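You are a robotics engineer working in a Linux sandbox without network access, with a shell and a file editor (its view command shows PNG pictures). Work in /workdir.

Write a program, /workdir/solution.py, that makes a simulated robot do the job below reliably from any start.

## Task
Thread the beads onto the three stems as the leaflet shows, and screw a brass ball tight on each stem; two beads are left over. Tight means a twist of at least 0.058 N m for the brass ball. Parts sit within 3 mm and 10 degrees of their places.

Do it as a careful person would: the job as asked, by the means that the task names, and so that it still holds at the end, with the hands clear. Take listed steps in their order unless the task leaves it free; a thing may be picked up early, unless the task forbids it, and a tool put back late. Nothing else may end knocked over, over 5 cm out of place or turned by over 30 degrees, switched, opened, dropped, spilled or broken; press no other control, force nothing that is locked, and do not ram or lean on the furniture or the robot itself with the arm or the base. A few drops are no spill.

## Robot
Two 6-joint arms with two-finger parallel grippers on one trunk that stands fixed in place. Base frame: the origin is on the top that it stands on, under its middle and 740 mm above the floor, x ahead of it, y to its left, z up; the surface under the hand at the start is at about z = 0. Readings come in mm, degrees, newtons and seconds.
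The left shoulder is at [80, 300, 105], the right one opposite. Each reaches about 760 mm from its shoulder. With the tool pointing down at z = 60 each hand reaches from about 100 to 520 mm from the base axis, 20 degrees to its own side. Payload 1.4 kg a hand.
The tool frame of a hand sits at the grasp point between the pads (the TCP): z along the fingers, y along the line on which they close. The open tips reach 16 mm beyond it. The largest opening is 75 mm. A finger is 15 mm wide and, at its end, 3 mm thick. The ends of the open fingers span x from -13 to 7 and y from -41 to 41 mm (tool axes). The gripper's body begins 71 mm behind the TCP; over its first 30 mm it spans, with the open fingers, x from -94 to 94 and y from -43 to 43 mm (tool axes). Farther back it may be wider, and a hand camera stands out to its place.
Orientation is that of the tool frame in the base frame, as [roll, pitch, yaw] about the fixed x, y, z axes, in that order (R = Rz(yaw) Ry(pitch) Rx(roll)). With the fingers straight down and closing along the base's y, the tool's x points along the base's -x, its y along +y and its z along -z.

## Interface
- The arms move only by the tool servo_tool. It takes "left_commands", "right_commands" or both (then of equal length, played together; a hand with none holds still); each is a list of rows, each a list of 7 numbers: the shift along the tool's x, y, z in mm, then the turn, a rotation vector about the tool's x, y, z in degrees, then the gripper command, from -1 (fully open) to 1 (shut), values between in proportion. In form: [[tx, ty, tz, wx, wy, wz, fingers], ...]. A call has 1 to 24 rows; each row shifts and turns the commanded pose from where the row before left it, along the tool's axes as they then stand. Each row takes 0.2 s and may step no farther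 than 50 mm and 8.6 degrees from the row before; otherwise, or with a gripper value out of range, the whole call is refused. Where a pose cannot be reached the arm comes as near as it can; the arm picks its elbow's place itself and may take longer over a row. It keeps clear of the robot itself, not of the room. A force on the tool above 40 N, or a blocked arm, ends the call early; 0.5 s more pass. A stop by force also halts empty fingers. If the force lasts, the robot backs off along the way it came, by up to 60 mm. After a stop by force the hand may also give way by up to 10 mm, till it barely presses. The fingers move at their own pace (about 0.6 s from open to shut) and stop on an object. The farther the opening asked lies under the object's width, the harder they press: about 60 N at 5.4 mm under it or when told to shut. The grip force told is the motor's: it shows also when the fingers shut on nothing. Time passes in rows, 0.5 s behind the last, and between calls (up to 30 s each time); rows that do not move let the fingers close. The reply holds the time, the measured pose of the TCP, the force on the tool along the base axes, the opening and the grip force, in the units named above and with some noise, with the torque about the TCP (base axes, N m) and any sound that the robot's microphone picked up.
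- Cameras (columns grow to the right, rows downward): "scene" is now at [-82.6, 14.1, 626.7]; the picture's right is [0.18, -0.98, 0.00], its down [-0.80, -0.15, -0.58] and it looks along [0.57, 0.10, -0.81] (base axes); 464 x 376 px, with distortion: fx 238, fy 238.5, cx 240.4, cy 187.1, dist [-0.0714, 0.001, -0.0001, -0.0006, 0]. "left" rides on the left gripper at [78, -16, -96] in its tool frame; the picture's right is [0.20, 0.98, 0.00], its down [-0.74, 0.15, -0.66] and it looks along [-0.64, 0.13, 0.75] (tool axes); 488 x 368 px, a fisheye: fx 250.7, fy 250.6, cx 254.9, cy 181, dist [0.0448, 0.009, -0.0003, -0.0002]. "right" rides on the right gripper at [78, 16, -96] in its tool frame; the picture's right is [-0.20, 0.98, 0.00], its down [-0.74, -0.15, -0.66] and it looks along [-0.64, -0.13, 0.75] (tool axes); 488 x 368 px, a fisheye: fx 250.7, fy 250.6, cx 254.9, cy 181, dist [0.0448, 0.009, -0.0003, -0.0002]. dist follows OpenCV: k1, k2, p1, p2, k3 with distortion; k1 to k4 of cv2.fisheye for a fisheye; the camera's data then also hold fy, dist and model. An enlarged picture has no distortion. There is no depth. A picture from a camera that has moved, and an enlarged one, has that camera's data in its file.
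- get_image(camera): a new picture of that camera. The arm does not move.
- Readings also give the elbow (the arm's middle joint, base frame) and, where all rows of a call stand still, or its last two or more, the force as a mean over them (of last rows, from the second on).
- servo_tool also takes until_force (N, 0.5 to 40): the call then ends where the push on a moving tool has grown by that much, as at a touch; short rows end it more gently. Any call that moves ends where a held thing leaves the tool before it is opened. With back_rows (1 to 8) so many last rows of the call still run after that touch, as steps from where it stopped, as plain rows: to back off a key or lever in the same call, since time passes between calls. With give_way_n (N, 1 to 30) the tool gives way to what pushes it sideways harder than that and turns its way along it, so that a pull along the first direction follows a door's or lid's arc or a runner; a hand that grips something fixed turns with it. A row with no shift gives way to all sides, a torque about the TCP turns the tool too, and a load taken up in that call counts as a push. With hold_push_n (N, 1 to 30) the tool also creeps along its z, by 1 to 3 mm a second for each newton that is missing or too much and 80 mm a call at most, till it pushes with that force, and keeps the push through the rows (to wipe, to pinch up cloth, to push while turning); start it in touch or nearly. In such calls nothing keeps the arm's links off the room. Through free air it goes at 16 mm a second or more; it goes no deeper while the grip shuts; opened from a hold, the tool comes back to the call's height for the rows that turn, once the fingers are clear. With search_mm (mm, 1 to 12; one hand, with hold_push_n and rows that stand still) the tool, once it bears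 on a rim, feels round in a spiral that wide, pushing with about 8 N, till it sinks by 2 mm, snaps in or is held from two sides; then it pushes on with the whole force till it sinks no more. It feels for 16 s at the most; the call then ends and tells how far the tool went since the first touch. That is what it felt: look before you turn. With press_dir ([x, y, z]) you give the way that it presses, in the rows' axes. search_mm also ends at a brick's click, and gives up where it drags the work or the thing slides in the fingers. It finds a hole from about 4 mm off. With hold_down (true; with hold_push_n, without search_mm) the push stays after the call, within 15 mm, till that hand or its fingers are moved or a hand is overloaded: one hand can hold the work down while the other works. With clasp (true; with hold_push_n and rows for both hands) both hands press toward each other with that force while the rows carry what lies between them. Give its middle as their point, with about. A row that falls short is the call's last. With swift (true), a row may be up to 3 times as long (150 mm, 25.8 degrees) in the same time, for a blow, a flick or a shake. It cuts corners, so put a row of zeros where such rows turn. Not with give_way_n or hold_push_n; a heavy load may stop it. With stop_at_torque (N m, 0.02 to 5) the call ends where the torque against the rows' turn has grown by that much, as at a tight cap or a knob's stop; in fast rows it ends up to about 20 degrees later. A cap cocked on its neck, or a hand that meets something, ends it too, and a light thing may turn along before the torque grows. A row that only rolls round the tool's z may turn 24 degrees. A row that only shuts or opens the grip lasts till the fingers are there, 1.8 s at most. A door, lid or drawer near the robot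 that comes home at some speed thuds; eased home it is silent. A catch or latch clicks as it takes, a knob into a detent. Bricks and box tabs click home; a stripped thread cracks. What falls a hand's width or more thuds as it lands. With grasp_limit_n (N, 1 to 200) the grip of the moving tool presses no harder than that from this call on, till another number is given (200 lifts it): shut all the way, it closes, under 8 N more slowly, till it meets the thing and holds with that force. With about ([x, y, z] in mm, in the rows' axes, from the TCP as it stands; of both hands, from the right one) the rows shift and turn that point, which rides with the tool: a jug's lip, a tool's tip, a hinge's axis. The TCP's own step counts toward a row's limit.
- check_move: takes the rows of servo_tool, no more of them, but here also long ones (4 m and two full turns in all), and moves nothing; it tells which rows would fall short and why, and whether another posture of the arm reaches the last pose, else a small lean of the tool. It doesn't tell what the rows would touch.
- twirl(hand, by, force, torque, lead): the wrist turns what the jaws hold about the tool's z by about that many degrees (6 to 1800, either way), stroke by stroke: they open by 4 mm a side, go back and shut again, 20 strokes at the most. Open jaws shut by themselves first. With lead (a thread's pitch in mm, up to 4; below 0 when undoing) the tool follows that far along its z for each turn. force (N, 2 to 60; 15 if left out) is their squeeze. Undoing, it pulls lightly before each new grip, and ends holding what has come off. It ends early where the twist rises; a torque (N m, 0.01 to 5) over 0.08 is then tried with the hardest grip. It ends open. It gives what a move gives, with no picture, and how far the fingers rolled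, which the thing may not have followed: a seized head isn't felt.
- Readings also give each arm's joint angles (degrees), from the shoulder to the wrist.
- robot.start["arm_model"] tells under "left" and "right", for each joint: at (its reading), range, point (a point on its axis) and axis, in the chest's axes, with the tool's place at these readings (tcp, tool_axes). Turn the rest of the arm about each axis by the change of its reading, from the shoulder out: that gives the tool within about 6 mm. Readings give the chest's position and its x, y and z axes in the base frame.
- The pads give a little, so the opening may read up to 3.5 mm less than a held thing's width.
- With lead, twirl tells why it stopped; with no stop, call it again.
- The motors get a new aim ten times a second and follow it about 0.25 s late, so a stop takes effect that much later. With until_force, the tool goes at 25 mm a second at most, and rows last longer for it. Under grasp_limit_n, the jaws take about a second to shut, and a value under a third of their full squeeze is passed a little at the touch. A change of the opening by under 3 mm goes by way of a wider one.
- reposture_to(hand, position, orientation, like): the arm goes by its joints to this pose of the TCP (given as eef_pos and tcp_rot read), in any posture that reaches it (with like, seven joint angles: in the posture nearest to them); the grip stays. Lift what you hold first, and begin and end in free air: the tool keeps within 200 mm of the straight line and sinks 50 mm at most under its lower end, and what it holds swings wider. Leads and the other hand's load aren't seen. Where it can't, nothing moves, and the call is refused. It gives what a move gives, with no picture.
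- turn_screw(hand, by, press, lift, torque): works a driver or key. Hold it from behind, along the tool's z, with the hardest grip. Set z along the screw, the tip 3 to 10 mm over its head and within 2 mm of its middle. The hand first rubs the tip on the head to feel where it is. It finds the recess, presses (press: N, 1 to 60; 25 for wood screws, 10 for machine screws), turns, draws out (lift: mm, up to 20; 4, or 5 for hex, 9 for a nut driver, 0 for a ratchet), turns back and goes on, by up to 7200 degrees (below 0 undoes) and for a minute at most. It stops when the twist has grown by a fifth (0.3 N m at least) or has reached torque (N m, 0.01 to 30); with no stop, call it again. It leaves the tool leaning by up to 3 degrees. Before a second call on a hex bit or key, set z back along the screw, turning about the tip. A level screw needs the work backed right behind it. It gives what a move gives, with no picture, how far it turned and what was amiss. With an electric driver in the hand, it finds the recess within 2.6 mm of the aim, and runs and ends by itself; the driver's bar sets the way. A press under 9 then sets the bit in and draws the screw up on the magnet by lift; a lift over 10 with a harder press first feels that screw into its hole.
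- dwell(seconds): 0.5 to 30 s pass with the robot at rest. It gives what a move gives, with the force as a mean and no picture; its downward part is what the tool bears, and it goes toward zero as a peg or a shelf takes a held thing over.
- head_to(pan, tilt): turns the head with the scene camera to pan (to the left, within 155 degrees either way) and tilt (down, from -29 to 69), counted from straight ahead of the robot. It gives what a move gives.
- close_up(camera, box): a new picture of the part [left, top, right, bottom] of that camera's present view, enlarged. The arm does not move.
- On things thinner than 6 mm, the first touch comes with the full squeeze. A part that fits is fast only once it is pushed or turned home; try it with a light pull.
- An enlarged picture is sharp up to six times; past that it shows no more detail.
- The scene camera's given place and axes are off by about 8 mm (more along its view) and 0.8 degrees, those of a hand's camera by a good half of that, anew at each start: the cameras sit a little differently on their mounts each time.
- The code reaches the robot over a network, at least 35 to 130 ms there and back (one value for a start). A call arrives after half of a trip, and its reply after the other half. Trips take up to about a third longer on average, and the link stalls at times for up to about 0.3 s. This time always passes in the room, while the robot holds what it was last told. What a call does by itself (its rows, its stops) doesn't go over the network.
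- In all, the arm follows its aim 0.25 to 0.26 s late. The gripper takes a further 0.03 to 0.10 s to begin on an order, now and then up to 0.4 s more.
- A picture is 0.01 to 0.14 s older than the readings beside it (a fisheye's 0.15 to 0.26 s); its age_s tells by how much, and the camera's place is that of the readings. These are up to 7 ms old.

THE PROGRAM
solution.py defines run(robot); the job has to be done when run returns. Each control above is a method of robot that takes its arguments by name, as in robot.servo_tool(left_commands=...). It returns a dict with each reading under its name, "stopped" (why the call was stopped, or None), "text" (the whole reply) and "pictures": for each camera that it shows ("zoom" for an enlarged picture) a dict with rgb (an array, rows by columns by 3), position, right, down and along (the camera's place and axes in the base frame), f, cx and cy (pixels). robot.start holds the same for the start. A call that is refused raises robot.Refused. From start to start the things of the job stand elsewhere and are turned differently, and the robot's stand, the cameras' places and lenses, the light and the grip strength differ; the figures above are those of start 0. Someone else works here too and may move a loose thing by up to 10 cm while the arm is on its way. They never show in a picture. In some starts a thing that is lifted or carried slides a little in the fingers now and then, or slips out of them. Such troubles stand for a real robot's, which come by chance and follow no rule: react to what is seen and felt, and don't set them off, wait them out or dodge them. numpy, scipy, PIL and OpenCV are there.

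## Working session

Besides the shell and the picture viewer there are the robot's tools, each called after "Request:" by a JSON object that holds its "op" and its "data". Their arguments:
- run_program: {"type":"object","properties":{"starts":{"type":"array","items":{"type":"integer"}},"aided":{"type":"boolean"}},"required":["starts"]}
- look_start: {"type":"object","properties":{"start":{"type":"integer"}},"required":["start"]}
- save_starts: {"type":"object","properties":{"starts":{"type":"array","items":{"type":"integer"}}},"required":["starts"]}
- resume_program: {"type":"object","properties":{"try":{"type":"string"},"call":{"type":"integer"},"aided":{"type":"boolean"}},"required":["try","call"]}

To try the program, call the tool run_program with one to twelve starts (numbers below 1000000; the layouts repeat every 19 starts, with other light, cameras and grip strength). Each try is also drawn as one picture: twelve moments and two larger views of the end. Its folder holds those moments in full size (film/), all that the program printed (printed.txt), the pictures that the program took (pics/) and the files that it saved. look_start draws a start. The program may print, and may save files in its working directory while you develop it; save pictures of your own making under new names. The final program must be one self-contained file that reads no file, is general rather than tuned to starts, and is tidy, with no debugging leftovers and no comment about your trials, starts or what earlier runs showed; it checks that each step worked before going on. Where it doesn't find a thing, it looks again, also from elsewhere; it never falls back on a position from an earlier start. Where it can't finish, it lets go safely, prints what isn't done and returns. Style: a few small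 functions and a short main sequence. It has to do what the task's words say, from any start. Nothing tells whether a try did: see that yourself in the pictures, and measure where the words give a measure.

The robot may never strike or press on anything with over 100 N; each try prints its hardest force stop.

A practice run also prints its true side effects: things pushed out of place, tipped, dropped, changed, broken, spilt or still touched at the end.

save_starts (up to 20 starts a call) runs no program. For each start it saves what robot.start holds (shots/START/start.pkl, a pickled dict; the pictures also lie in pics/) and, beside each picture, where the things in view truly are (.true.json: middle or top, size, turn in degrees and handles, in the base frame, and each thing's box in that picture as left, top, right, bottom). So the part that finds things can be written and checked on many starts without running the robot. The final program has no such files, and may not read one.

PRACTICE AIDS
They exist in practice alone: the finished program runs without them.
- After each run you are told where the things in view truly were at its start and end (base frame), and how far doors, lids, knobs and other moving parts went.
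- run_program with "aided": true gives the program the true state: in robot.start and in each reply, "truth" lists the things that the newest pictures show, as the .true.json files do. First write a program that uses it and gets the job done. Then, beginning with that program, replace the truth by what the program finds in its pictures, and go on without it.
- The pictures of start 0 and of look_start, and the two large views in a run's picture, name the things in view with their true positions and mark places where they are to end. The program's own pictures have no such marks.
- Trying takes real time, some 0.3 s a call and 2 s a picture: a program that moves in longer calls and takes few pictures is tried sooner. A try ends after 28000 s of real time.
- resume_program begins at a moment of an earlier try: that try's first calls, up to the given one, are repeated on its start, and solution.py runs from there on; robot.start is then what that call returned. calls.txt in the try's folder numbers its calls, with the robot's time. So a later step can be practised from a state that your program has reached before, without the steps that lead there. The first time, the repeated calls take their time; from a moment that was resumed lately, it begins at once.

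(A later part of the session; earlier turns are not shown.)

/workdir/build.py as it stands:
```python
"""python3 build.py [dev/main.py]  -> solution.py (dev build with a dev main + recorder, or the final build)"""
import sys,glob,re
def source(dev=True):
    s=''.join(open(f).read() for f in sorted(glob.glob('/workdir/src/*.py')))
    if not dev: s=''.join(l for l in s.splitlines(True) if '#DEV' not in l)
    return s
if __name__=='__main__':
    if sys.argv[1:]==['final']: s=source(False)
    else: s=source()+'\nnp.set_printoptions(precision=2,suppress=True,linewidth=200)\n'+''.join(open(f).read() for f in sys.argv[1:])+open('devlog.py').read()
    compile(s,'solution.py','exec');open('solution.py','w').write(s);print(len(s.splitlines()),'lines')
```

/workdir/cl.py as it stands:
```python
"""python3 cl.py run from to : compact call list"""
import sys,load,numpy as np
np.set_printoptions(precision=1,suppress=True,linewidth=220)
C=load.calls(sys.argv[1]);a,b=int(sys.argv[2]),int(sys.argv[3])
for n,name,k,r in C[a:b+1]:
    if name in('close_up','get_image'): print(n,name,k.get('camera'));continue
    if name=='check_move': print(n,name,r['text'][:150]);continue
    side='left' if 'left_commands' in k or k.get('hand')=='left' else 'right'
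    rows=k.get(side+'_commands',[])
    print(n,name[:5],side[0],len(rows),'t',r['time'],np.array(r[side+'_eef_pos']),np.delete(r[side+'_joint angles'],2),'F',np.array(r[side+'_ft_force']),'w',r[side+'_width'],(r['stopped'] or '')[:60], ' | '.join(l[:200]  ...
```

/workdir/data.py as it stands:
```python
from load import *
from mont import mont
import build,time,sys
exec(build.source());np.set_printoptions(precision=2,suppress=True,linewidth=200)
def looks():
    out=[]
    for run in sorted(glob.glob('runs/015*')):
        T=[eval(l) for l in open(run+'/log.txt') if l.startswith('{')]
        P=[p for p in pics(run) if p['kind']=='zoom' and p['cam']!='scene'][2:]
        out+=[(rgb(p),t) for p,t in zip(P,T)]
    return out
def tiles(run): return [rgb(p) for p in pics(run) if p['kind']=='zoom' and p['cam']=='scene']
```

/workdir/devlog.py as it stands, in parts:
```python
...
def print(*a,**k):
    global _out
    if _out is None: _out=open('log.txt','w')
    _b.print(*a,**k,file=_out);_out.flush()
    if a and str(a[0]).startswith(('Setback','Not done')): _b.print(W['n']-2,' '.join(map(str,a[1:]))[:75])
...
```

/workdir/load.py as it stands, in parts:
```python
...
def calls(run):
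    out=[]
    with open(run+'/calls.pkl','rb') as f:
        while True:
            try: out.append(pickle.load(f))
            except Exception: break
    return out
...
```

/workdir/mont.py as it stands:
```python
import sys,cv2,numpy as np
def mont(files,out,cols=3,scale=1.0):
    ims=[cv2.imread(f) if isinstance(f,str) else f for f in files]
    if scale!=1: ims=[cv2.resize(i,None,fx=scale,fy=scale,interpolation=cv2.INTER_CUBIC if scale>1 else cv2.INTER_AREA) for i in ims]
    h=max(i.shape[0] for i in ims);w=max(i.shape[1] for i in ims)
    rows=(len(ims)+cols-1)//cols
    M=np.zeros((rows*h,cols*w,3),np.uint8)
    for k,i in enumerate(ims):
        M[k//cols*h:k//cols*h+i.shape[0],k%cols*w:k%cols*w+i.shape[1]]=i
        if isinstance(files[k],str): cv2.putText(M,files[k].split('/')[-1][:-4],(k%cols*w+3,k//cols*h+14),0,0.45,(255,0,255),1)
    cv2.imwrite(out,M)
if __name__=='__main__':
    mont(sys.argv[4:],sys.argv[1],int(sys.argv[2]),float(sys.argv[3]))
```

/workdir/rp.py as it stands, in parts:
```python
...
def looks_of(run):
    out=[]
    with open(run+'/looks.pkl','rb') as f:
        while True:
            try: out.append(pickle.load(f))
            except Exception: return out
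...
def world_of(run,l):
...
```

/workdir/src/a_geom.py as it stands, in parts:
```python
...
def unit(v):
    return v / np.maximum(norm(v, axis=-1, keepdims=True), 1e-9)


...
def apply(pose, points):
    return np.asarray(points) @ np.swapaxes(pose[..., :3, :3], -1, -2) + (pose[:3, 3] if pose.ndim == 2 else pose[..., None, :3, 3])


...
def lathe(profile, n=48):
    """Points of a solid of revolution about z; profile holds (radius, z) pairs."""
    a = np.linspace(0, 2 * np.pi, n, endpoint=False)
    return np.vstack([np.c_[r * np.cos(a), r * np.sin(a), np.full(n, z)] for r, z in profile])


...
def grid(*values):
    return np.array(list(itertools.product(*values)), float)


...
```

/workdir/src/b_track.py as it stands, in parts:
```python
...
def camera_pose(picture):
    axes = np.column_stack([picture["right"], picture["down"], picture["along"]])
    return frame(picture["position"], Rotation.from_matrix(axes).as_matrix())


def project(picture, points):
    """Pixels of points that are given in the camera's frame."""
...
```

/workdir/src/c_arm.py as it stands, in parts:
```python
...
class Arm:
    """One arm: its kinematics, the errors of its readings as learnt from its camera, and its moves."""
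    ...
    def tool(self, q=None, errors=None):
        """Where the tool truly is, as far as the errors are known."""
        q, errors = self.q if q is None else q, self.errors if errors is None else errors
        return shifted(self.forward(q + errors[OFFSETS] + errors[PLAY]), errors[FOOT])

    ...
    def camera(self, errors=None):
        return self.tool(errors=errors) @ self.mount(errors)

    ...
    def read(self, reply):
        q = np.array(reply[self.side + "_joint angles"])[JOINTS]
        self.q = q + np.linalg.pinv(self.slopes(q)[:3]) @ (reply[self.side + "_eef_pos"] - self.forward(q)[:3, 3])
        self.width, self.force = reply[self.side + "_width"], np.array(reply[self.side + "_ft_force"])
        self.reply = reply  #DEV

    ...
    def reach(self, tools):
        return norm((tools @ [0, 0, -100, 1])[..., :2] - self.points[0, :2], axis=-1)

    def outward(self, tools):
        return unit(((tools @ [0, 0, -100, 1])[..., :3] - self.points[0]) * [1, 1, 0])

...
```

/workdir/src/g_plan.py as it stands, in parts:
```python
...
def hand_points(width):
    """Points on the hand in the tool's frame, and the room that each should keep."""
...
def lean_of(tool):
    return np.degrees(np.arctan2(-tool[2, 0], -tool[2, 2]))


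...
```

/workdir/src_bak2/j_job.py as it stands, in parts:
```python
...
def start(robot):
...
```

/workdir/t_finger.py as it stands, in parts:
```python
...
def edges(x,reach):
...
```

```bash
cd /workdir && cat src/j_*; cat devlog.py
```

```text
# ---------------------------------------------------------------- the job

ATTEMPTS = 6
TIGHT = 0.08  # N m of twist at which a stroke ends


def choose(arms, takers, table, things, stem):
    """One of these things and the best way for one of these arms to take it; the way is None if there is none."""
    for thing in things:
        for way in plans(takers, table, thing, stem):
            if can_reach(arms, way.arm, table, approach(way.tool), way.tool):
                return thing, way
    return things[0], None


def go_to_part(arms, table, kind, stem):
    """Bring a hand above a loose part of this kind, seen from there; returns the part, the way to take it and its rise."""
    seen, rise, looker, looks = [], 0, None, look_around(arms, table)
    for _ in range(10):
        if not table.loose(kind) and not any(table.loose(kind) for _ in looks):
            raise Setback(f"no {' '.join(kind)} is to be seen")
        things, way = [thing for thing in table.loose(kind) if thing in seen], None
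        if things:
            thing, way = choose(arms, [looker], table, things, stem)
        if not way:
            thing, way = choose(arms, arms, table, table.loose(kind), stem)
        if not way and thing in seen:
            raise Setback(f"there is no way to take the {' '.join(kind)}")
        if not way:
            for looker in visit(arms, table, thing.centre, 180, 30):
                seen, rise = look_at(looker, table, thing)
            continue
        print("  plan", thing.centre, round(angle(thing.pose[:3, 2], UP)), way.arm.side, round(way.cost, 1), np.round([yaw_of(way.tool), lean_of(way.tool)]), apply(inv(way.tool), thing.centre), way.width)  #DEV
        looker, step = way.arm, inv(way.arm.tool()) @ approach(way.tool)
        if thing in seen and norm(step[:3, 3]) < 20 and norm(rotvec(step[:3, :3])) < 25:
            return thing, way, rise
        looker.set_width(WIDTHS[thing.shape] + 14)
        with trying(looker, way.tool):
            travel(looker, table, approach(way.tool))
        seen, rise = look_at(looker, table, thing)
    raise Setback(f"the {' '.join(kind)} doesn't come into clear view")


def come_down(arm, tool, point, tolerance):
    """Go down to a tool pose near the table, the last millimetres slowly."""
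    straight(arm, shifted(tool, 5 * UP))
    nudge(arm, point, apply(tool, point) + 5 * UP, np.array([tolerance, tolerance, 4]))
    nudge(arm, point, apply(tool, point), np.array([tolerance, tolerance, 1]))


def grasp(table, thing, way, rise):
    """Take a thing and lift it clear."""
    arm, tool = way.arm, shifted(way.tool, rise * UP)
    if abs(arm.width - way.width) > 2:
        arm.set_width(way.width)
    if norm((arm.tool() - approach(tool))[:3, 3]) > 6:
        straight(arm, approach(tool), 20)
    come_down(arm, tool, apply(inv(way.tool), thing.centre), 1.6)
    grip = inv(arm.tool()) @ shifted(thing.pose, rise * UP)
    shut_on(arm, thing.shape)
    arm.held = Thing(thing.kind, grip)
    table.forget(thing)
    straight(arm, approach(tool))


def let_go(arm, spare):
    arm.set_width(WIDTHS[arm.held.shape] + spare)
    arm.held = None


def set_down(arms, arm, table):
    """Put the held part on a free spot, on end if that can be done."""
    held, spot = arm.held, free_spot(arm, table)
    for landing in landings(held.shape):
        tools, costs = on_spot(arm, table, held.shape, held.pose, spot, *landing)
        for tool in tools[np.argsort(costs)[:np.isfinite(costs).sum()]]:
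            if can_reach(arms, arm, table, approach(tool), tool):
                print("  set down", spot, round(angle((tool @ held.pose)[:3, 2], UP)), np.round([yaw_of(tool), lean_of(tool)]))  #DEV
                with trying(arm, tool):
                    travel(arm, table, approach(tool))
                    come_down(arm, tool, held.centre, 5)
                let_go(arm, 10)
                table.add([Thing(held.kind, frame(apply(tool, held.centre)), CLEAR)])
                return straight(arm, approach(tool))
    raise Setback(f"there is no way to set the {' '.join(held.kind)} down")


def fetch(arms, table, kind, stem):
    """Take a part so that it can go onto a stem, by way of the table if it lies badly; returns the arm that holds it."""
    for _ in range(4):
        thing, way, rise = go_to_part(arms, table, kind, stem)
        with trying(way.arm, way.tool):
            grasp(table, thing, way, rise)
        if look_in_hand(way.arm) and over_stem(way.arm, table, thing.shape, way.arm.held.pose, stem)[1].min() < np.inf:
            return way.arm
        set_down(arms, way.arm, table)
    raise Setback(f"the {' '.join(kind)} won't stand on end")


def mouth(arm):
    """The lower end of the held part's hole, in the tool's frame."""
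    return apply(arm.held.pose, BOTTOM[arm.held.shape] * np.sign((arm.tool() @ arm.held.pose)[2, 2]) * UP)


def line_up(arm, table, stem, offset):
    """Bring the held part's hole just above a stem's tip, so that the shoulder's arc leads onto it; returns whether it did."""
    tip = table.tip(stem)
    tools, costs = over_stem(arm, table, arm.held.shape, arm.held.pose, stem)
    if costs.min() == np.inf:
        raise Setback(f"the {' '.join(arm.held.kind)} lies askew in the fingers")
    tool = tools[np.argmin(costs + way_cost(arm, tools) / 2)]
    print("  hover", np.round([yaw_of(tool), lean_of(tool)]))  #DEV
    travel(arm, table, shifted(tool, (max(STEM_TIPS[:, 2]) + 20 - tip[2]) * UP))
    sight_base(arm, table)
    straight(arm, shifted(tool, GAP * UP))
    sight_base(arm, table)
    seen = look_in_hand(arm)
    point = mouth(arm) + offset * unit(arm.held.centre - arm.mount()[:3, 3])
    at, arc_way = apply(arm.tool(), point), jacobian(lambda q: apply(arm.tool(q), point), arm.q)[:, 1]
    goal = tip - 1.5 * UP + arc_way * (at[2] - tip[2] + 1.5) / arc_way[2]
    print("   tilt", round(angle((arm.tool() @ arm.held.pose)[:3, 2], UP), 1), "gap", round(at[2] - tip[2], 1))  #DEV
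    level = abs((arm.tool() @ arm.held.pose)[2, 2]) > 0.995
    return seen and level and at[2] > tip[2] + 2 and norm(goal - at) < 9 and nudge(arm, point, goal, np.array([0.6, 0.6, 20]))


def thread(arm, table, stem):
    """Lower the held part over a stem; where it meets the tip, try nearer to the camera and farther from it."""
    tip, depth, offsets = table.tip(stem), THREADED[arm.held.shape], [0, -2, 2]
    for _ in range(5):
        if offsets and line_up(arm, table, stem, offsets[0]):
            lower(arm, mouth(arm), tip[2] - depth)
            seen = look_in_hand(arm)
            miss = apply(arm.tool(), mouth(arm)) - tip
            print("   threaded", miss, round(angle((arm.tool() @ arm.held.pose)[:3, 2], UP), 1))  #DEV
            if seen and norm(miss[:2]) < 4 and miss[2] < -0.6 * depth and abs((arm.tool() @ arm.held.pose)[2, 2]) > 0.96:
                return
            straight(arm, shifted(arm.tool(), (2 * GAP - miss[2]) * UP), 6)
            offsets.pop(0)
    raise Setback(f"the {' '.join(arm.held.kind)} doesn't go onto its stem")


def note_on_stem(lookers, table, kind, stem):
    """Add a part to a stem's stack if one of these arms sees it there; returns whether one did."""
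    place = table.next_place(stem, kind[1])
    for arm in lookers:
        thing = on_stem(arm, table, kind, place + 3.5 * UP * (kind == BALL))
        if thing:
            table.stacks[stem].append(Thing(kind, frame(place, thing.pose[:3, :3])))
            return True
    return False


def put_on_stem(arms, table, again, kind, stem):
    """Take a part, put it on its stem and see that it is there."""
    def others():
        return visit(arms, table, apply(table.base, table.next_place(stem, kind[1])), 180, 45, 2)
    if again and note_on_stem(others(), table, kind, stem):
        return
    arm = fetch(arms, table, kind, stem)
    thread(arm, table, stem)
    let_go(arm, 12)
    straight(arm, shifted(arm.tool(), 35 * UP))
    if not note_on_stem(itertools.chain([arm], others()), table, kind, stem):
        raise Setback(f"the {' '.join(kind)} is not on its stem")


def turn_until_tight(arm, table, stem, end):
    """Turn the ball between the fingers clockwise, stroke by stroke, until two strokes in a row end early on the twist."""
    firm = 0
    for stroke in range(36):
        swivel(arm, table, stem, end + STROKE)
        print("   stroke", stroke, apply(arm.tool(), PAD_MIDDLE) - table.tip(stem), arm.aim - arm.q)  #DEV
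        shut_on(arm, "ball", SQUEEZE + 2 * max(stroke - 22, 0))
        try:
            rose = swivel(arm, table, stem, end, stop_at_torque=TIGHT)
        finally:
            print("   turned", round(end + STROKE - yaw_of(arm.tool())), apply(arm.tool(), PAD_MIDDLE) - table.tip(stem), arm.reply[arm.side + "_ft_torque"])  #DEV
            arm.set_width(WIDTHS["ball"] + 11)
        firm = firm + 1 if rose and yaw_of(arm.tool()) > end + STROKE - 45 else 0
        if firm == 2:
            return
    raise Setback("the brass ball doesn't get tight")


def tighten(arms, table, again, kind, stem):
    """Screw the ball on a stem tight and see that it bears on the beads."""
    arm, end = best_stroke(arms, table, stem)
    tools = around_ball(table, stem, end + np.arange(0, STROKE + 1, 10))
    tool = tools[np.argmin(np.abs(tools[:, :3, 1] @ table.base[:3, 0]))]
    print("  strokes", arm.side, end, round(yaw_of(tool)))  #DEV
    make_way(arms, arm, table)
    arm.set_width(WIDTHS["ball"] + 11)
    travel(arm, table, shifted(tool, 50 * UP))
    sight_base(arm, table)
    straight(arm, shifted(tool, 22 * UP))
    sight_base(arm, table)
    straight(arm, tool)
    turn_until_tight(arm, table, stem, end)
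    swivel(arm, table, stem, yaw_of(tool))
    straight(arm, shifted(tool, 30 * UP))
    sight_base(arm, table)
    place = table.stacks[stem][-1].centre
    ball = on_stem(arm, table, kind, place)
    if not ball or ball.centre[2] > place[2] + 2.5:
        raise Setback("the brass ball doesn't bear on the beads")


def get_ready(arms, table, again):
    """Find everything and learn the arms' errors."""
    if table.eye is None:
        arms[0].robot.head_to(pan=(0, 10, -10)[again % 3], tilt=58)
    survey(arms, table)
    for arm in arms:
        calibrate(arm, table)
        park(arm, table)


def clear_hands(arms, table):
    """Lift the hands, see how things stand, and put down what is still held."""
    for arm in arms:
        if arm.held and arm.width < WIDTHS[arm.held.shape] - 6:
            let_go(arm, 14)
        if arm.tool()[2, 3] < 180:
            with contextlib.suppress(Setback):
                straight(arm, shifted(arm.tool(), 30 * UP))
    if table.eye is not None:
        survey(arms, table)
    for arm in arms:
        if arm.held:
            set_down(arms, arm, table)


def persist(arms, table, step, *what):
    """Carry out a step, anew after each setback; returns whether it was done."""
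    for again in range(ATTEMPTS):
        try:
            STEP(arms, table, step, what, again)  #DEV
            if again:
                clear_hands(arms, table)
            step(arms, table, again, *what)
            return True
        except (Setback, arms[0].robot.Refused) as why:
            print("Setback:", why)
    return False


def stand_clear(arms, table, again):
    """Put down what is still held and park both hands."""
    if any(arm.held or arm.tool()[2, 3] < 150 for arm in arms):
        clear_hands(arms, table)
    for arm in arms:
        park(arm, table)


def run(robot):
    arms, table = [Arm(robot, side) for side in ("left", "right")], Table()
    steps = [(put_on_stem, kind, stem) for stem in range(3) for kind in STACKS[stem]]
    steps += [(step, BALL, stem) for stem in (2, 0, 1) for step in (put_on_stem, tighten)]  # the lowest first, for room
    steps = CUT(steps)  #DEV
    if persist(arms, table, get_ready):
        while steps and persist(arms, table, *steps[0]):
            steps.pop(0)
    persist(arms, table, stand_clear)
    for step, kind, stem in steps:
        print("Not done: the", *kind, "is not", "tight on" if step is tighten else "on", "the", ("left", "middle", "right")[stem], "stem")
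def STEP(*a): pass  #DEV
def CUT(steps): return steps  #DEV
# ---- practice-only recording wrapper ----
import builtins as _b, pickle as _pk, time as _t, traceback as _tb
_out=None
def print(*a,**k):
    global _out
    if _out is None: _out=open('log.txt','w')
    _b.print(*a,**k,file=_out);_out.flush()
    if a and str(a[0]).startswith(('Setback','Not done')): _b.print(W['n']-2,' '.join(map(str,a[1:]))[:75])
class _Rec:
    def __init__(s,r):
        s._r=r;s.start=r.start;s.Refused=r.Refused;s.n=0;s.f=open('calls.pkl','wb');s._put('start',{},r.start)
    def _put(s,name,k,r):
        d={a:b for a,b in r.items() if a!='pictures'}
        d['pictures']={c:{a:b for a,b in p.items() if a!='rgb'} for c,p in r.get('pictures',{}).items()}
        _pk.dump((s.n,name,k,d),s.f);s.f.flush()
    def __getattr__(s,name):
        f=getattr(s._r,name)
        def g(**k):
            r=f(**k);s.n+=1;s.truth=r.get('truth',[]);s._put(name,k,r)
            for l in r.get('text','').splitlines():
                if 'sound' in l.lower() or 'heard' in l.lower() or 'microphone' in l.lower(): print('   SOUND',l)
            return r
        return g
_run=run
def run(robot):
    global REC
    t=_t.time();REC=_Rec(robot)
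    try: _run(REC)
    except Exception: print(_tb.format_exc());_b.print(_tb.format_exc()[-600:])
    _b.print('real s',round(_t.time()-t),_t.strftime('%H:%M:%S'))
```

View /workdir/start0/pics/000_scene.png

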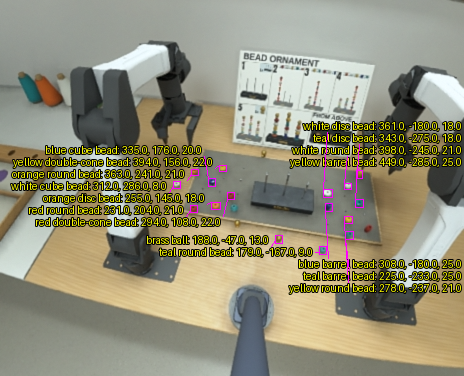

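```bash
cd /workdir && ls runs runs/025_start69 runs/026_start0 | head -80; cat keep.sh; ls runs/025_start69/film 2>/dev/null; ls shots | head -30
```

```text
runs:
002_start1
003_start0
004_start1
004_start11
004_start13
004_start14
004_start15
004_start18
004_start2
004_start3
004_start4
004_start5
004_start7
004_start9
005_start0
006_start0
007_start20
007_start30
007_start33
008_start19
009_start19
009_start21
009_start24
009_start25
010_start0
011_start0
012_start0
013_start0
014_start0
015_start39
015_start41
015_start43
015_start49
015_start50
015_start52
016_start18
017_start18
018_start0
018_start1
018_start11
018_start3
019_start0
019_start1
019_start11
019_start3
020_start0
020_start1
020_start11
020_start3
021_start1
022_start1
023_start1
024_start0
024_start11
025_start58
025_start59
025_start60
025_start61
025_start62
025_start64
025_start66
025_start69
025_start71
025_start72
025_start73
025_start75
026_start0

runs/025_start69:
calls.pkl
calls.txt
film
film.png
fits
kept
log.txt
looks.pkl
pics
printed.txt
for r in runs/*/; do r=${r%/}; if [ -d $r/pics ] && [ ! -d $r/kept ]; then cp -al $r/pics $r/kept; fi; done
00_0s.png
01_48s.png
02_79s.png
03_124s.png
04_178s.png
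05_222s.png
06_291s.png
07_349s.png
08_464s.png
09_607s.png
10_657s.png
11_739s.png
0
1
10
11
12
13
14
15
16
17
18
2
3
4
5
6
7
8
9
```

```bash
cd /workdir && cat load.py | head -30; cat > t_foot.py <<'E'
from load import *
import pickle,cv2,numpy as np
s=pickle.load(open('shots/0/start.pkl','rb'))
p=s['pictures']['scene'];C=camera_pose(p)
im=cv2.resize(p['rgb'][...,::-1],None,fx=4,fy=4,interpolation=cv2.INTER_CUBIC)
def d(pts,col):
    for u in project(p,apply(inv(C),pts)): cv2.circle(im,tuple(np.int32(u*4+1.5)),2,col,-1)
d(lathe([(55,0)]),(0,0,255));d(lathe([(100,0)]),(0,255,0))
for y in(-300,300): d(grid(np.linspace(21,99,8),(y-103,y+103),[0]),(255,0,0));d(grid((21,99),np.linspace(y-103,y+103,20),[0]),(255,0,0))
d(grid(range(-100,300,50),range(-400,401,50),[0]),(0,255,255))
cv2.imwrite('v/a.png',im[700:,200:1800])
E
python3 t_foot.py; python3 cl.py runs/025_start69 150 166 | cut -c1-260
```

```text
import pickle,glob,cv2,numpy as np,os
def calls(run):
    out=[]
    with open(run+'/calls.pkl','rb') as f:
        while True:
            try: out.append(pickle.load(f))
            except Exception: break
    return out
def pics(run):
    """list of pictures (with rgb, reply, args) in call order"""
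    files={}
    C=calls(run);out=[]
    allf=sorted(glob.glob(run+'/kept/*.png'),key=lambda f:int(os.path.basename(f).split('_')[0]))
    later=[f for f in allf if not os.path.basename(f).startswith('000_')]
    k=0;last={}
    for n,name,a,r in C:
        last={**last,**r};r=last
        for c,p in r['pictures'].items():
            p=dict(p)
            if name=='start': f=f'{run}/kept/000_{c}.png'
            else: f=later[k];k+=1
            p.update(file=f,n=n,cam=a.get('camera',c),reply=r,args=a,kind=c);out.append(p)
    return out
def rgb(p):
    if 'rgb' not in p: p['rgb']=cv2.imread(p['file'])[...,::-1].copy()
    return p
150 close_up scene
151 close_up scene
152 close_up scene
153 close_up scene
154 close_up scene
155 close_up scene
156 check_move every row is in reach
157 repos r 0 t 249.9 [ 185.1 -530.8  219.5] [-61.2  -6.9  88.9  78.2  91.    1.5] F [-0.2  1.3 -2.1] w 19.8  
158 servo r 24 t 255.3 [ 284.5 -211.7  109.6] [ 49.  -15.7 130.   54.6 118.  -59.6] F [3.2 3.1 3.1] w 19.8  
159 servo r 20 t 259.9 [126.2 -84.9  71.2] [114.1 -20.7 153.1  41.3 134.8 -95. ] F [-1.6  2.1  2.3] w 19.8  
160 servo r 10 t 261.7 [136.  -82.9  35.7] [ 110.8  -13.6  158.8   27.1  134.8 -100.1] F [1.1 0.2 2. ] w 19.8 stopped in row 6 (right hand): the force on the tool passed  
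161 repos r 0 t 262.5 [135.8 -82.9  35.8] [ 110.8  -13.6  158.8   27.1  134.8 -100.1] F [-0.3  0.5  0.1] w 19.8  
162 servo r 9 t 264.9 [136.3 -84.6  67.1] [ 110.8  -20.8  154.4   38.7  134.7 -100.4] F [ 1.9  0.7 -4.9] w 19.8  
163 repos r 0 t 265.7 [136.6 -84.7  67. ] [ 110.7  -20.8  154.4   38.7  134.8 -100.4] F [ 0.1 -0.1  0.1] w 19.8  
164 servo r 24 t 271.2 [ 308.6 -356.7  146.6] [  4.9 -12.  113.9  62.8 108.1 -38.4] F [-4.9 -0.3 -4.7] w 19.8  
165 servo r 21 t 276.0 [ 185.4 -531.9  221.7] [-61.1  -6.7  88.3  78.4  91.2   1.6] F [-1.7  4.6 -5.8] w 19.8  
166 get_image sceneTraceback (most recent call last):
  File "/workdir/t_foot.py", line 4, in <module>
    p=s['pictures']['scene'];C=camera_pose(p)
                               ^^^^^^^^^^^
NameError: name 'camera_pose' is not defined
```

View /workdir/v/a.png

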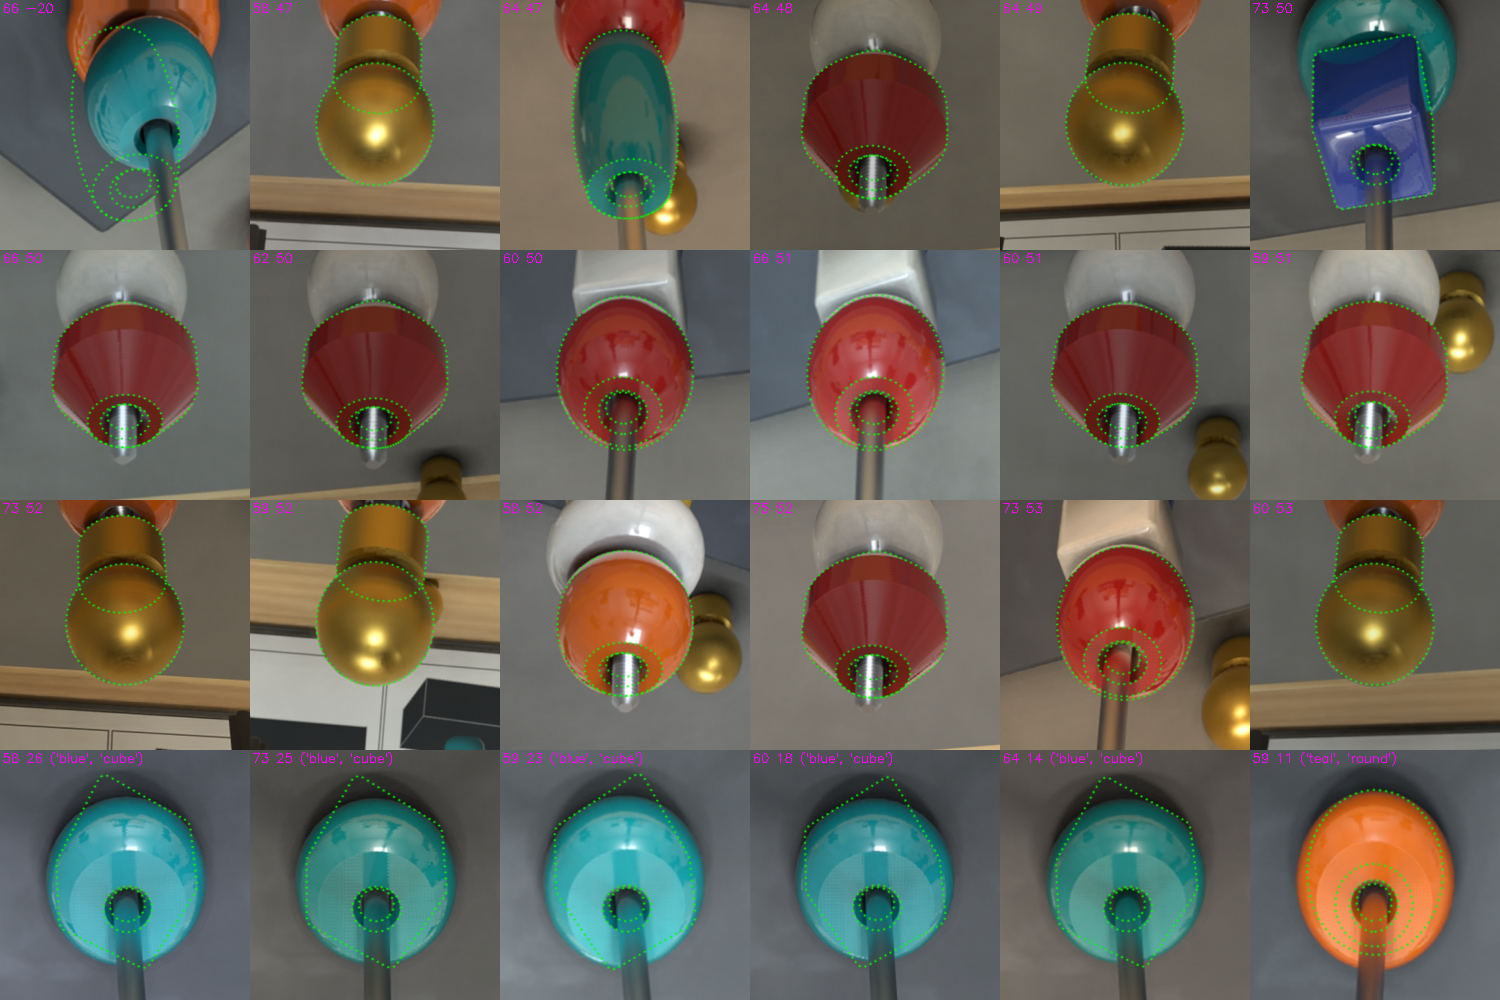

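View /workdir/runs/025_start69/film.png

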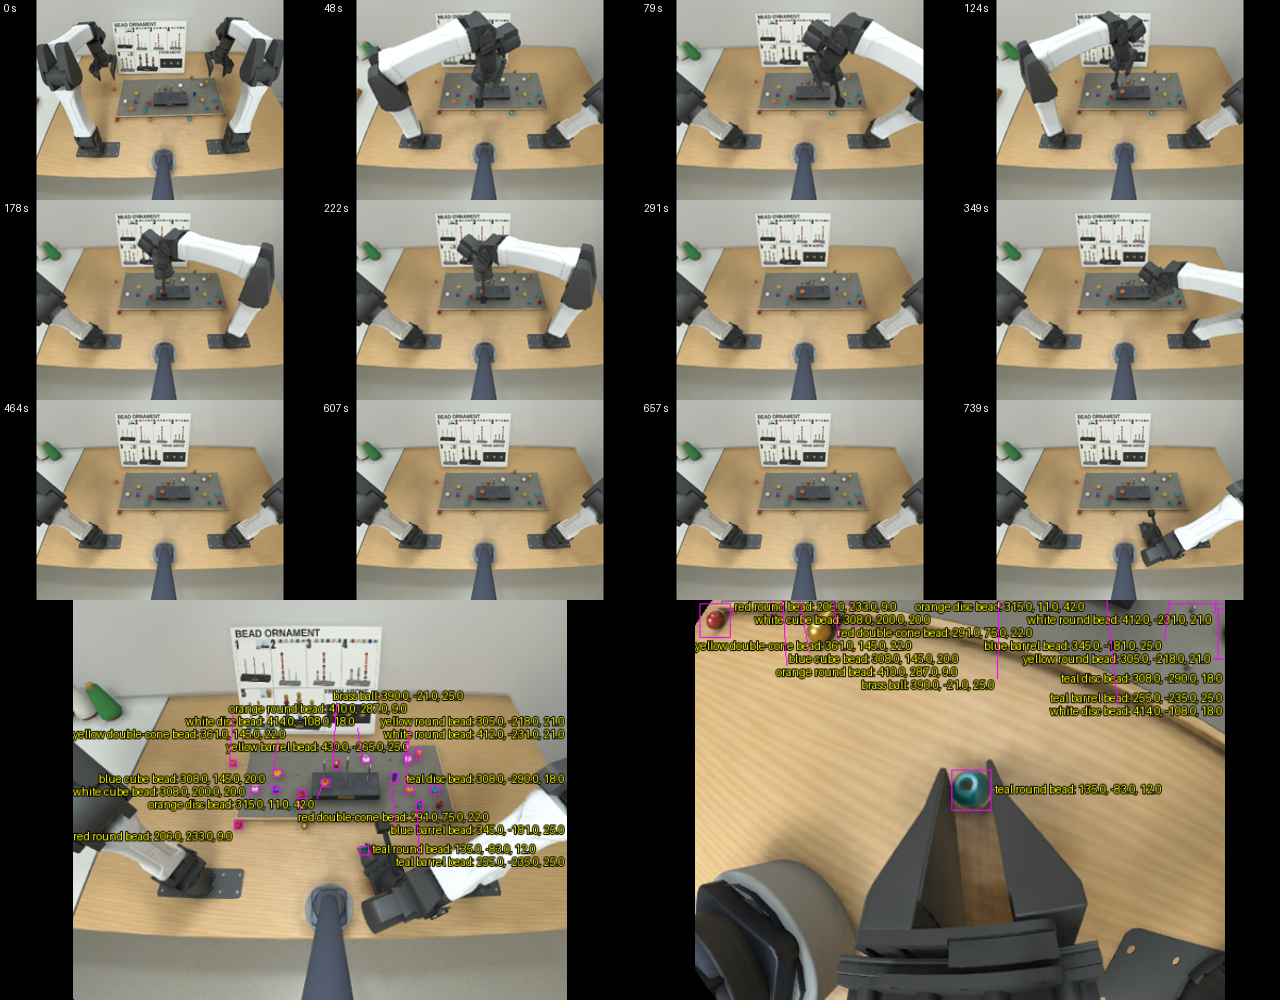

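```bash
cd /workdir && head -12 rp.py; sed -i 's/^from load import \*/import build;exec(build.source())/' t_foot.py && cat >> t_foot.py <<'E'
print(s['arm_model']['right'])
E
python3 t_foot.py; python3 cl.py runs/025_start69 100 420 | grep -B1 stopped | cut -c1-200
```

```text
"""replay helpers: L=looks_of(run); arm,table=world_of(run,L[i])"""
exec(open('data.py').read())
def looks_of(run):
    out=[]
    with open(run+'/looks.pkl','rb') as f:
        while True:
            try: out.append(pickle.load(f))
            except Exception: return out
_P={}
def world_of(run,l):
    if run not in _P: _P[run]=(calls(run)[0][3],{p['n']:p for p in pics(run) if p['kind']=='zoom'})
    start,P=_P[run];pic=rgb(P[l['n']])
{'at': [0.52, 25.9, 0.0, 73.72, 81.4, 89.18, 1.08], 'range': [[-148.0, 173.0], [-88.0, 118.0], [0.0, 0.0], [2.0, 175.0], [-88.0, 88.0], [2.0, 178.0], [-118.0, 118.0]], 'point': [[60.0, -300.0, -40.9], [80.0, -299.8, 0.0], [80.0, -299.8, 0.0], [195.3, -298.7, 237.5], [446.9, -296.4, 255.7], [485.1, -296.1, 181.0], [444.9, -296.0, 146.4]], 'axis': [[0.0, 0.0, 1.0], [-0.0091, 1.0, 0.0], [0.0, 0.0, 0.0], [-0.0091, 1.0, 0.0], [-0.0091, 1.0, 0.0], [-0.9998, -0.0091, 0.0177], [-0.0179, 0.0141, -0.9997]], 'slides': [False, False, False, False, False, False, False], 'tcp': [398.6, -293.7, 16.3], 'tool_axes': [[-0.9998, 0.0098, 0.018], [0.01, 0.9999, 0.0139], [-0.0179, 0.0141, -0.9997]]}
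159 servo r 20 t 259.9 [126.2 -84.9  71.2] [114.1 -20.7 153.1  41.3 134.8 -95. ] F [-1.6  2.1  2.3] w 19.8  
160 servo r 10 t 261.7 [136.  -82.9  35.7] [ 110.8  -13.6  158.8   27.1  134.8 -100.1] F [1.1 0.2 2. ] w 19.8 stopped in row 6 (right hand): the force on the tool passed  
--
182 servo r 4 t 310.6 [135.9 -83.8  30.2] [ 110.   -13.8  159.5   25.9  133.2 -101.2] F [ -4.4 -14.5  32.5] w 19.7  
183 servo r 4 t 311.9 [136.3 -82.7  31.9] [ 109.5  -15.   159.7   25.6  132.8 -102.1] F [ 2.3 -3.5  5.4] w 19.8 stopped in row 4 (right hand): the force on the tool passed  
--
205 servo r 4 t 361.8 [136.2 -83.5  29.2] [ 109.5  -14.2  159.7   25.7  132.6 -102.3] F [ -3.  -15.4  33.8] w 19.7  
206 servo r 4 t 363.0 [136.2 -82.5  31.6] [ 109.4  -15.1  159.6   25.8  132.6 -102.8] F [ 3.1 -2.4  4.5] w 19.8 stopped in row 3 (right hand): the force on the tool passed  
--
223 servo r 20 t 406.2 [127.1 -85.   71. ] [113.8 -20.6 153.   41.4 134.7 -95.3] F [-1.7  4.2  0.7] w 19.8  
224 servo r 10 t 407.9 [135.1 -85.5  35.3] [111.2 -14.1 159.1  27.8 134.7 -99.3] F [ 3.  -1.9 -0.1] w 19.8 stopped in row 6 (right hand): the force on the tool passed  
--
241 servo r 20 t 447.7 [127.4 -85.6  70.1] [113.8 -20.8 153.4  41.1 134.7 -95.4] F [-1.9  4.4  1.3] w 19.8  
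242 servo r 10 t 449.4 [138.1 -83.8  35.6] [ 110.2  -14.3  159.4   26.7  134.7 -101. ] F [ 1.  -0.3  0.8] w 19.7 stopped in row 6 (right hand): the force on the tool passed  
--
264 servo r 4 t 497.9 [136.  -83.8  29.2] [ 109.7  -14.1  159.7   25.6  132.7 -101.7] F [ -4.1 -14.1  34.2] w 19.6  
265 servo r 4 t 498.9 [136.2 -82.5  31.4] [ 109.4  -15.2  159.8   25.5  132.6 -102.4] F [ 3.  -3.2  5.6] w 19.8 stopped in row 3 (right hand): the force on the tool passed  
--
288 servo r 4 t 548.6 [136.9 -83.4  30.3] [ 109.5  -14.1  159.7   25.8  133.1 -102.4] F [ -3.7 -15.4  31.4] w 19.6  
289 servo r 4 t 549.7 [137.2 -82.7  32.9] [ 109.4  -15.   159.7   25.9  133.2 -103. ] F [ 4.3 -2.8  5.2] w 19.7 stopped in row 3 (right hand): the force on the tool passed  
--
306 servo r 20 t 591.4 [126.9 -84.4  70.5] [113.7 -20.4 153.   41.3 134.6 -95.6] F [-1.   3.1  1.3] w 19.8  
307 servo r 10 t 593.1 [137.3 -84.3  35.4] [ 110.4  -14.1  159.1   27.1  134.6 -100.5] F [ 0.6 -0.8  0.9] w 19.7 stopped in row 6 (right hand): the force on the tool passed  
--
329 servo r 4 t 641.4 [136.5 -83.1  29.6] [ 109.5  -14.5  160.    25.1  132.8 -102.7] F [ -6.  -15.8  32.6] w 19.7  
330 servo r 4 t 642.5 [137.  -82.2  32.7] [ 109.5  -15.4  160.1   25.1  133.2 -103.1] F [ 2.6 -2.9  4.3] w 19.8 stopped in row 3 (right hand): the force on the tool passed  
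--
352 servo r 4 t 692.0 [135.7 -83.5  30.2] [ 110.   -14.2  159.8   25.6  133.2 -101.9] F [ -7.3 -15.1  31. ] w 20.0  
353 servo r 4 t 693.2 [136.1 -82.3  33.3] [ 110.   -15.2  160.    25.3  133.6 -102.3] F [ 2.4 -2.1  3.5] w 20.0 stopped in row 3 (right hand): the force on the tool passed  
--
370 servo r 20 t 736.1 [126.8 -84.8  70.1] [113.9 -20.7 153.3  41.  134.7 -95.6] F [-2.1  3.7  1.2] w 20.1  
371 servo r 10 t 737.8 [136.2 -84.4  35.5] [ 110.7  -14.1  159.1   27.3  134.7 -100.3] F [ 0.8 -0.3  0.7] w 20.0 stopped in row 6 (right hand): the force on the tool passed  
```

View /workdir/v/a.png

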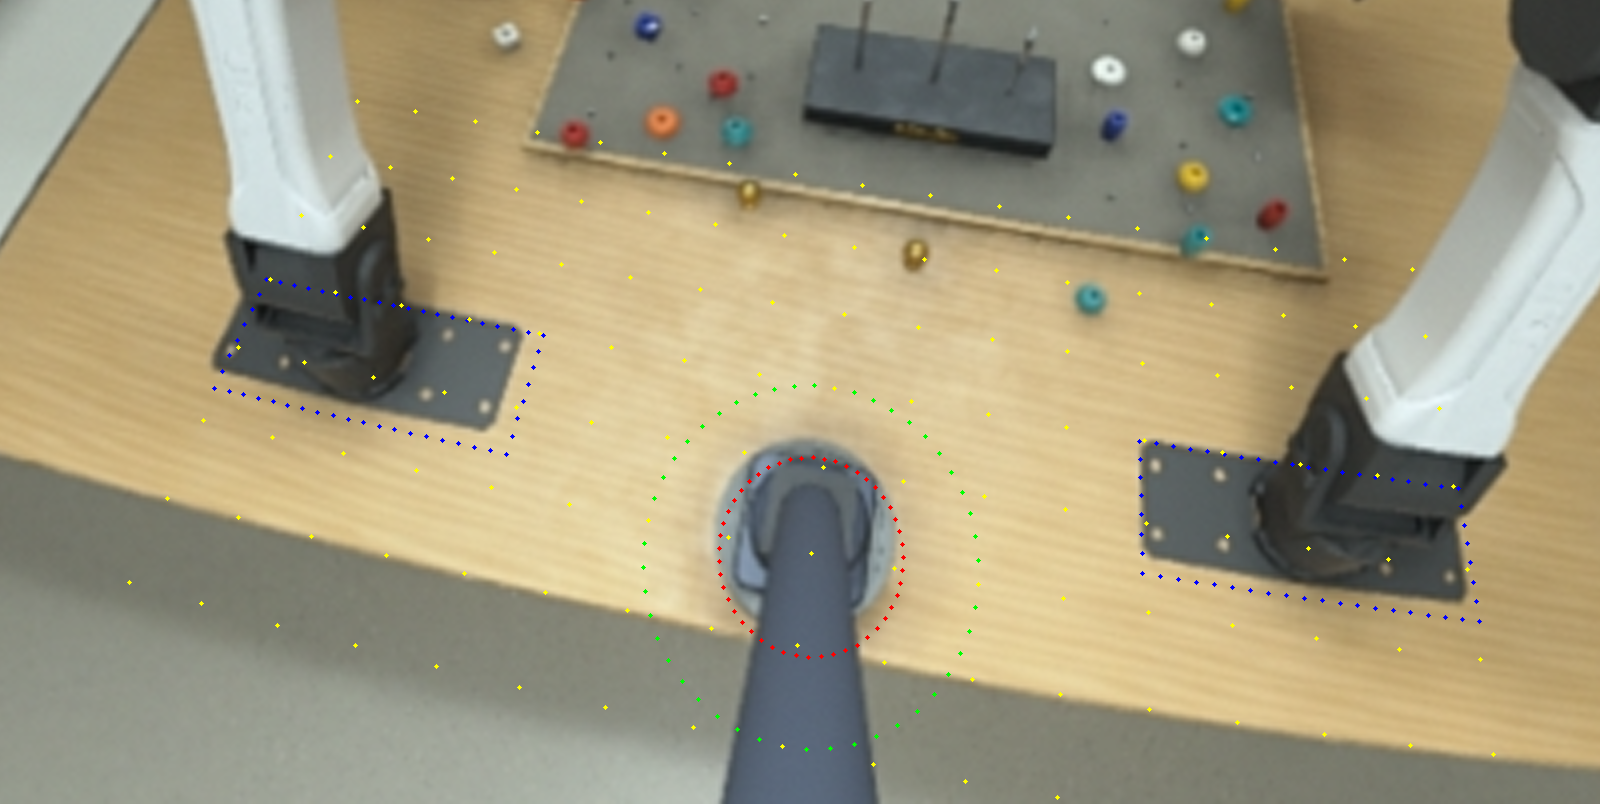

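```bash
cd /workdir && cat rp.py && cat data.py && cat > t_69.py <<'E'
exec(open('rp.py').read())
run='runs/025_start69'
L=looks_of(run);l=[x for x in L if x['what']=='hand'][-1]
arm,table=world_of(run,l)
C=calls(run)
np.set_printoptions(precision=1,suppress=True,linewidth=200)
print(l['n'],l['pose'][:3,3],arm.errors)
for n in (160,182,183,371):
    r=C[n][3];arm.read(r);T=arm.tool()
    pts,room=hand_points(arm.width);P=apply(T,pts);k=P[:,2].argsort()[:4]
    print(n,'bead',apply(T,l['pose'][:3,3]),[t['centre'] for t in r.get('truth',[]) if 'teal round' in t['name']],'low',[(pts[i],P[i]) for i in k], r['right_ft_force'],r['right_ft_torque'])
    print(r['text'][:300])
E
python3 t_69.py
```

```text
"""replay helpers: L=looks_of(run); arm,table=world_of(run,L[i])"""
exec(open('data.py').read())
def looks_of(run):
    out=[]
    with open(run+'/looks.pkl','rb') as f:
        while True:
            try: out.append(pickle.load(f))
            except Exception: return out
_P={}
def world_of(run,l):
    if run not in _P: _P[run]=(calls(run)[0][3],{p['n']:p for p in pics(run) if p['kind']=='zoom'})
    start,P=_P[run];pic=rgb(P[l['n']])
    class R:
        def close_up(**k): return {'pictures':{'zoom':pic}}
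    for c,p in start['pictures'].items(): p['rgb']=np.zeros((376,464,3) if c=='scene' else (368,488,3),np.uint8)
    R.start=start;a=Arm(R,l['side']);a.q,a.errors,a.width=l['q'],l['errors'],l['width']
    t=Table();t.base,t.board=l['base'],l['board'];t.stacks=[[Thing(*x) for x in s] for s in l.get('stacks',[[],[],[]])];return a,t,pic
from load import *
from mont import mont
import build,time,sys
exec(build.source());np.set_printoptions(precision=2,suppress=True,linewidth=200)
def looks():
    out=[]
    for run in sorted(glob.glob('runs/015*')):
        T=[eval(l) for l in open(run+'/log.txt') if l.startswith('{')]
        P=[p for p in pics(run) if p['kind']=='zoom' and p['cam']!='scene'][2:]
        out+=[(rgb(p),t) for p,t in zip(P,T)]
    return out
def tiles(run): return [rgb(p) for p in pics(run) if p['kind']=='zoom' and p['cam']=='scene']Traceback (most recent call last):
  File "/workdir/t_69.py", line 4, in <module>
    arm,table=world_of(run,l)
    ^^^^^^^^^
ValueError: too many values to unpack (expected 2)
```

```bash
cd /workdir && sed -i 's/arm,table=world_of/arm,table,_=world_of/' t_69.py && python3 t_69.py
```

```text
142 [-6.1  0.2  9.3] [-0.5  0.5 -0.2 -0.3 -1.4 -3.1 -0.   0.   0.  -0.  -0.   0.   8.2  1.6 -0.2  0.2 -2.3  2.  -0.2  0.6 -0.1]
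160 bead [144.3 -78.6  20.4] [] low [(array([-94., -43., -71.]), array([  19.6, -100.4,   16.1])), (array([ -4.2, -13.4,  16. ]), array([142.8, -64. ,  16.4])), (array([-4.2, -9.9, 16. ]), array([144.6, -67. ,  16.5])), (array([ -9.2, -14.4,  11. ]), array([136.2, -66.6,  16.6]))] [1.1, 0.2, 2.0] [-0.13, 0.56, 0.23]
time: 261.7
left_eef_pos: [180.5, 532.0, 221.4]
left_tcp_rot: [179.0, 20.7, -121.6]
left_ft_force: [0.6, -0.1, -0.6]
left_mean force: [0.98, 0.03, -0.33]
left_ft_torque: [-0.06, -0.01, -0.01]
left_width: 37.0
left_grip_force: 0.0
left_joint angles: [-62.2, -7.8, 0.0, 89.4, 77.7, 89.7, -3.5]
left_elb
182 bead [143.8 -79.6  14.9] [] low [(array([ -4.2, -13.3,  16. ]), array([142.2, -65. ,  10.9])), (array([-4.2, -9.8, 16. ]), array([144., -68.,  11.])), (array([ -9.2, -14.3,  11. ]), array([135.6, -67.7,  11.2])), (array([-9.2, -9.8, 11. ]), array([137.9, -71.6,  11.3]))] [-4.4, -14.5, 32.5] [-1.44, 3.8, 1.83]
time: 310.6
left_eef_pos: [180.4, 532.0, 221.4]
left_tcp_rot: [179.0, 20.7, -121.6]
left_ft_force: [0.4, 0.0, -0.5]
left_mean force: [-0.18, -0.2, 0.09]
left_ft_torque: [-0.03, 0.01, -0.01]
left_width: 37.0
left_grip_force: 0.2
left_joint angles: [-62.2, -7.8, 0.0, 89.4, 77.8, 89.7, -3.5]
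left_elbow
183 bead [144.1 -78.3  16.7] [] low [(array([ -4.2, -13.4,  16. ]), array([142.3, -63.6,  12.8])), (array([-4.2, -9.9, 16. ]), array([144.1, -66.7,  12.9])), (array([-4.2,  9.9, 16. ]), array([154.1, -83.7,  13. ])), (array([-4.2, 13.4, 16. ]), array([155.9, -86.8,  13.1]))] [2.3, -3.5, 5.4] [-0.3, 0.9, 0.3]
time: 311.9
left_eef_pos: [180.4, 532.0, 221.4]
left_tcp_rot: [179.0, 20.7, -121.6]
left_ft_force: [-0.1, 0.1, 0.3]
left_mean force: [0.34, -0.12, 0.03]
left_ft_torque: [0.02, 0.01, -0.02]
left_width: 37.0
left_grip_force: 0.2
left_joint angles: [-62.2, -7.8, 0.0, 89.4, 77.8, 89.7, -3.5]
left_elbow:
371 bead [144.5 -80.2  20.2] [] low [(array([-94., -43., -71.]), array([  19.9, -102.4,   16.1])), (array([ -4.2, -13.5,  16. ]), array([142.9, -65.4,  16.2])), (array([ -4.2, -10. ,  16. ]), array([144.6, -68.4,  16.3])), (array([ -9.2, -14.5,  11. ]), array([136.3, -68.1,  16.3]))] [0.8, -0.3, 0.7] [-0.16, 0.58, 0.23]
time: 737.8
left_eef_pos: [179.5, 531.2, 220.1]
left_tcp_rot: [179.0, 20.4, -121.5]
left_ft_force: [-0.1, -0.3, -0.3]
left_mean force: [-0.39, -0.1, 0.21]
left_ft_torque: [-0.02, 0.01, 0.01]
left_width: 37.0
left_grip_force: 0.1
left_joint angles: [-62.3, -8.0, 0.0, 89.9, 77.7, 89.6, -3.6]
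left_elbo
```

```bash
cd /workdir && export OMP_NUM_THREADS=1 OPENBLAS_NUM_THREADS=1 && cat > t_zerr.py <<'E'
exec(open('rp.py').read())
rows=[]
for run in sorted(glob.glob('runs/025*')+glob.glob('runs/024*')):
    start=calls(run)[0][3]
    for c,p in start['pictures'].items(): p['rgb']=np.zeros((368,488,3),np.uint8)
    class R: pass
    R.start=start
    A={s:Arm(R,s) for s in('left','right')}
    for l in looks_of(run):
        if l['what']!='look' or l['truth'] is None or l['score']<40: continue
        a=A[l['side']];a.q,a.errors=l['q'],l['errors']
        e=l['pose'][:3,3]-l['truth'];way=unit(l['truth']-a.camera()[:3,3])
        out=a.outward(a.tool())
        rows.append([*a.q,*e,e@way,e@out,a.reach(a.tool()),lean_of(a.tool())])
R=np.array(rows);print(len(R))
for k,name,edges in((2,'elbow',range(20,180,15)),(12,'lean',range(-45,46,15)),(0,'j1',range(-120,121,30))):
    print(name)
    for a,b in zip(edges,edges[1:]):
        m=(R[:,k]>=a)&(R[:,k]<b)
        if m.sum(): print(' ',a,b,m.sum(),'z',R[m,8].mean().round(1),R[m,8].std().round(1),'max',np.abs(R[m,8]).max().round(1),'out',R[m,10].mean().round(1),R[m,10].std().round(1))
E
python3 t_zerr.py
```

```text
284
elbow
  20 35 2 z -0.0 0.1 max 0.2 out 3.8 0.0
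  35 50 2 z -0.9 0.5 max 1.4 out 9.2 5.6
  50 65 3 z 1.2 1.1 max 2.7 out 3.2 1.9
  80 95 6 z 0.5 1.2 max 2.8 out -0.7 3.1
  95 110 19 z -2.0 3.2 max 13.9 out -1.5 3.5
  110 125 61 z -1.6 1.7 max 5.4 out -2.0 1.5
  125 140 125 z -0.3 1.5 max 4.7 out -2.8 2.8
  140 155 66 z -1.5 1.0 max 3.5 out 0.8 1.5
lean
  -45 -30 22 z 1.6 0.8 max 2.9 out -4.5 3.1
  -30 -15 35 z 0.9 1.0 max 3.8 out -5.1 2.8
  -15 0 6 z 0.1 0.7 max 1.2 out -1.8 2.3
  0 15 10 z -0.9 1.4 max 2.6 out -1.4 0.8
  15 30 183 z -1.4 1.3 max 5.4 out -0.6 2.1
  30 45 28 z -2.4 2.5 max 13.9 out 0.1 3.7
j1
  -90 -60 3 z 2.5 0.0 max 2.5 out -3.7 0.1
  -60 -30 20 z -0.8 2.0 max 4.7 out -2.2 1.9
  -30 0 28 z -1.5 1.3 max 3.5 out -2.3 1.3
  0 30 69 z -1.8 2.1 max 13.9 out -2.4 2.4
  30 60 142 z -0.7 1.4 max 3.8 out -1.3 3.2
  60 90 19 z 0.3 1.3 max 2.8 out 2.3 3.3
  90 120 3 z 1.1 1.3 max 2.9 out 1.5 2.0
```

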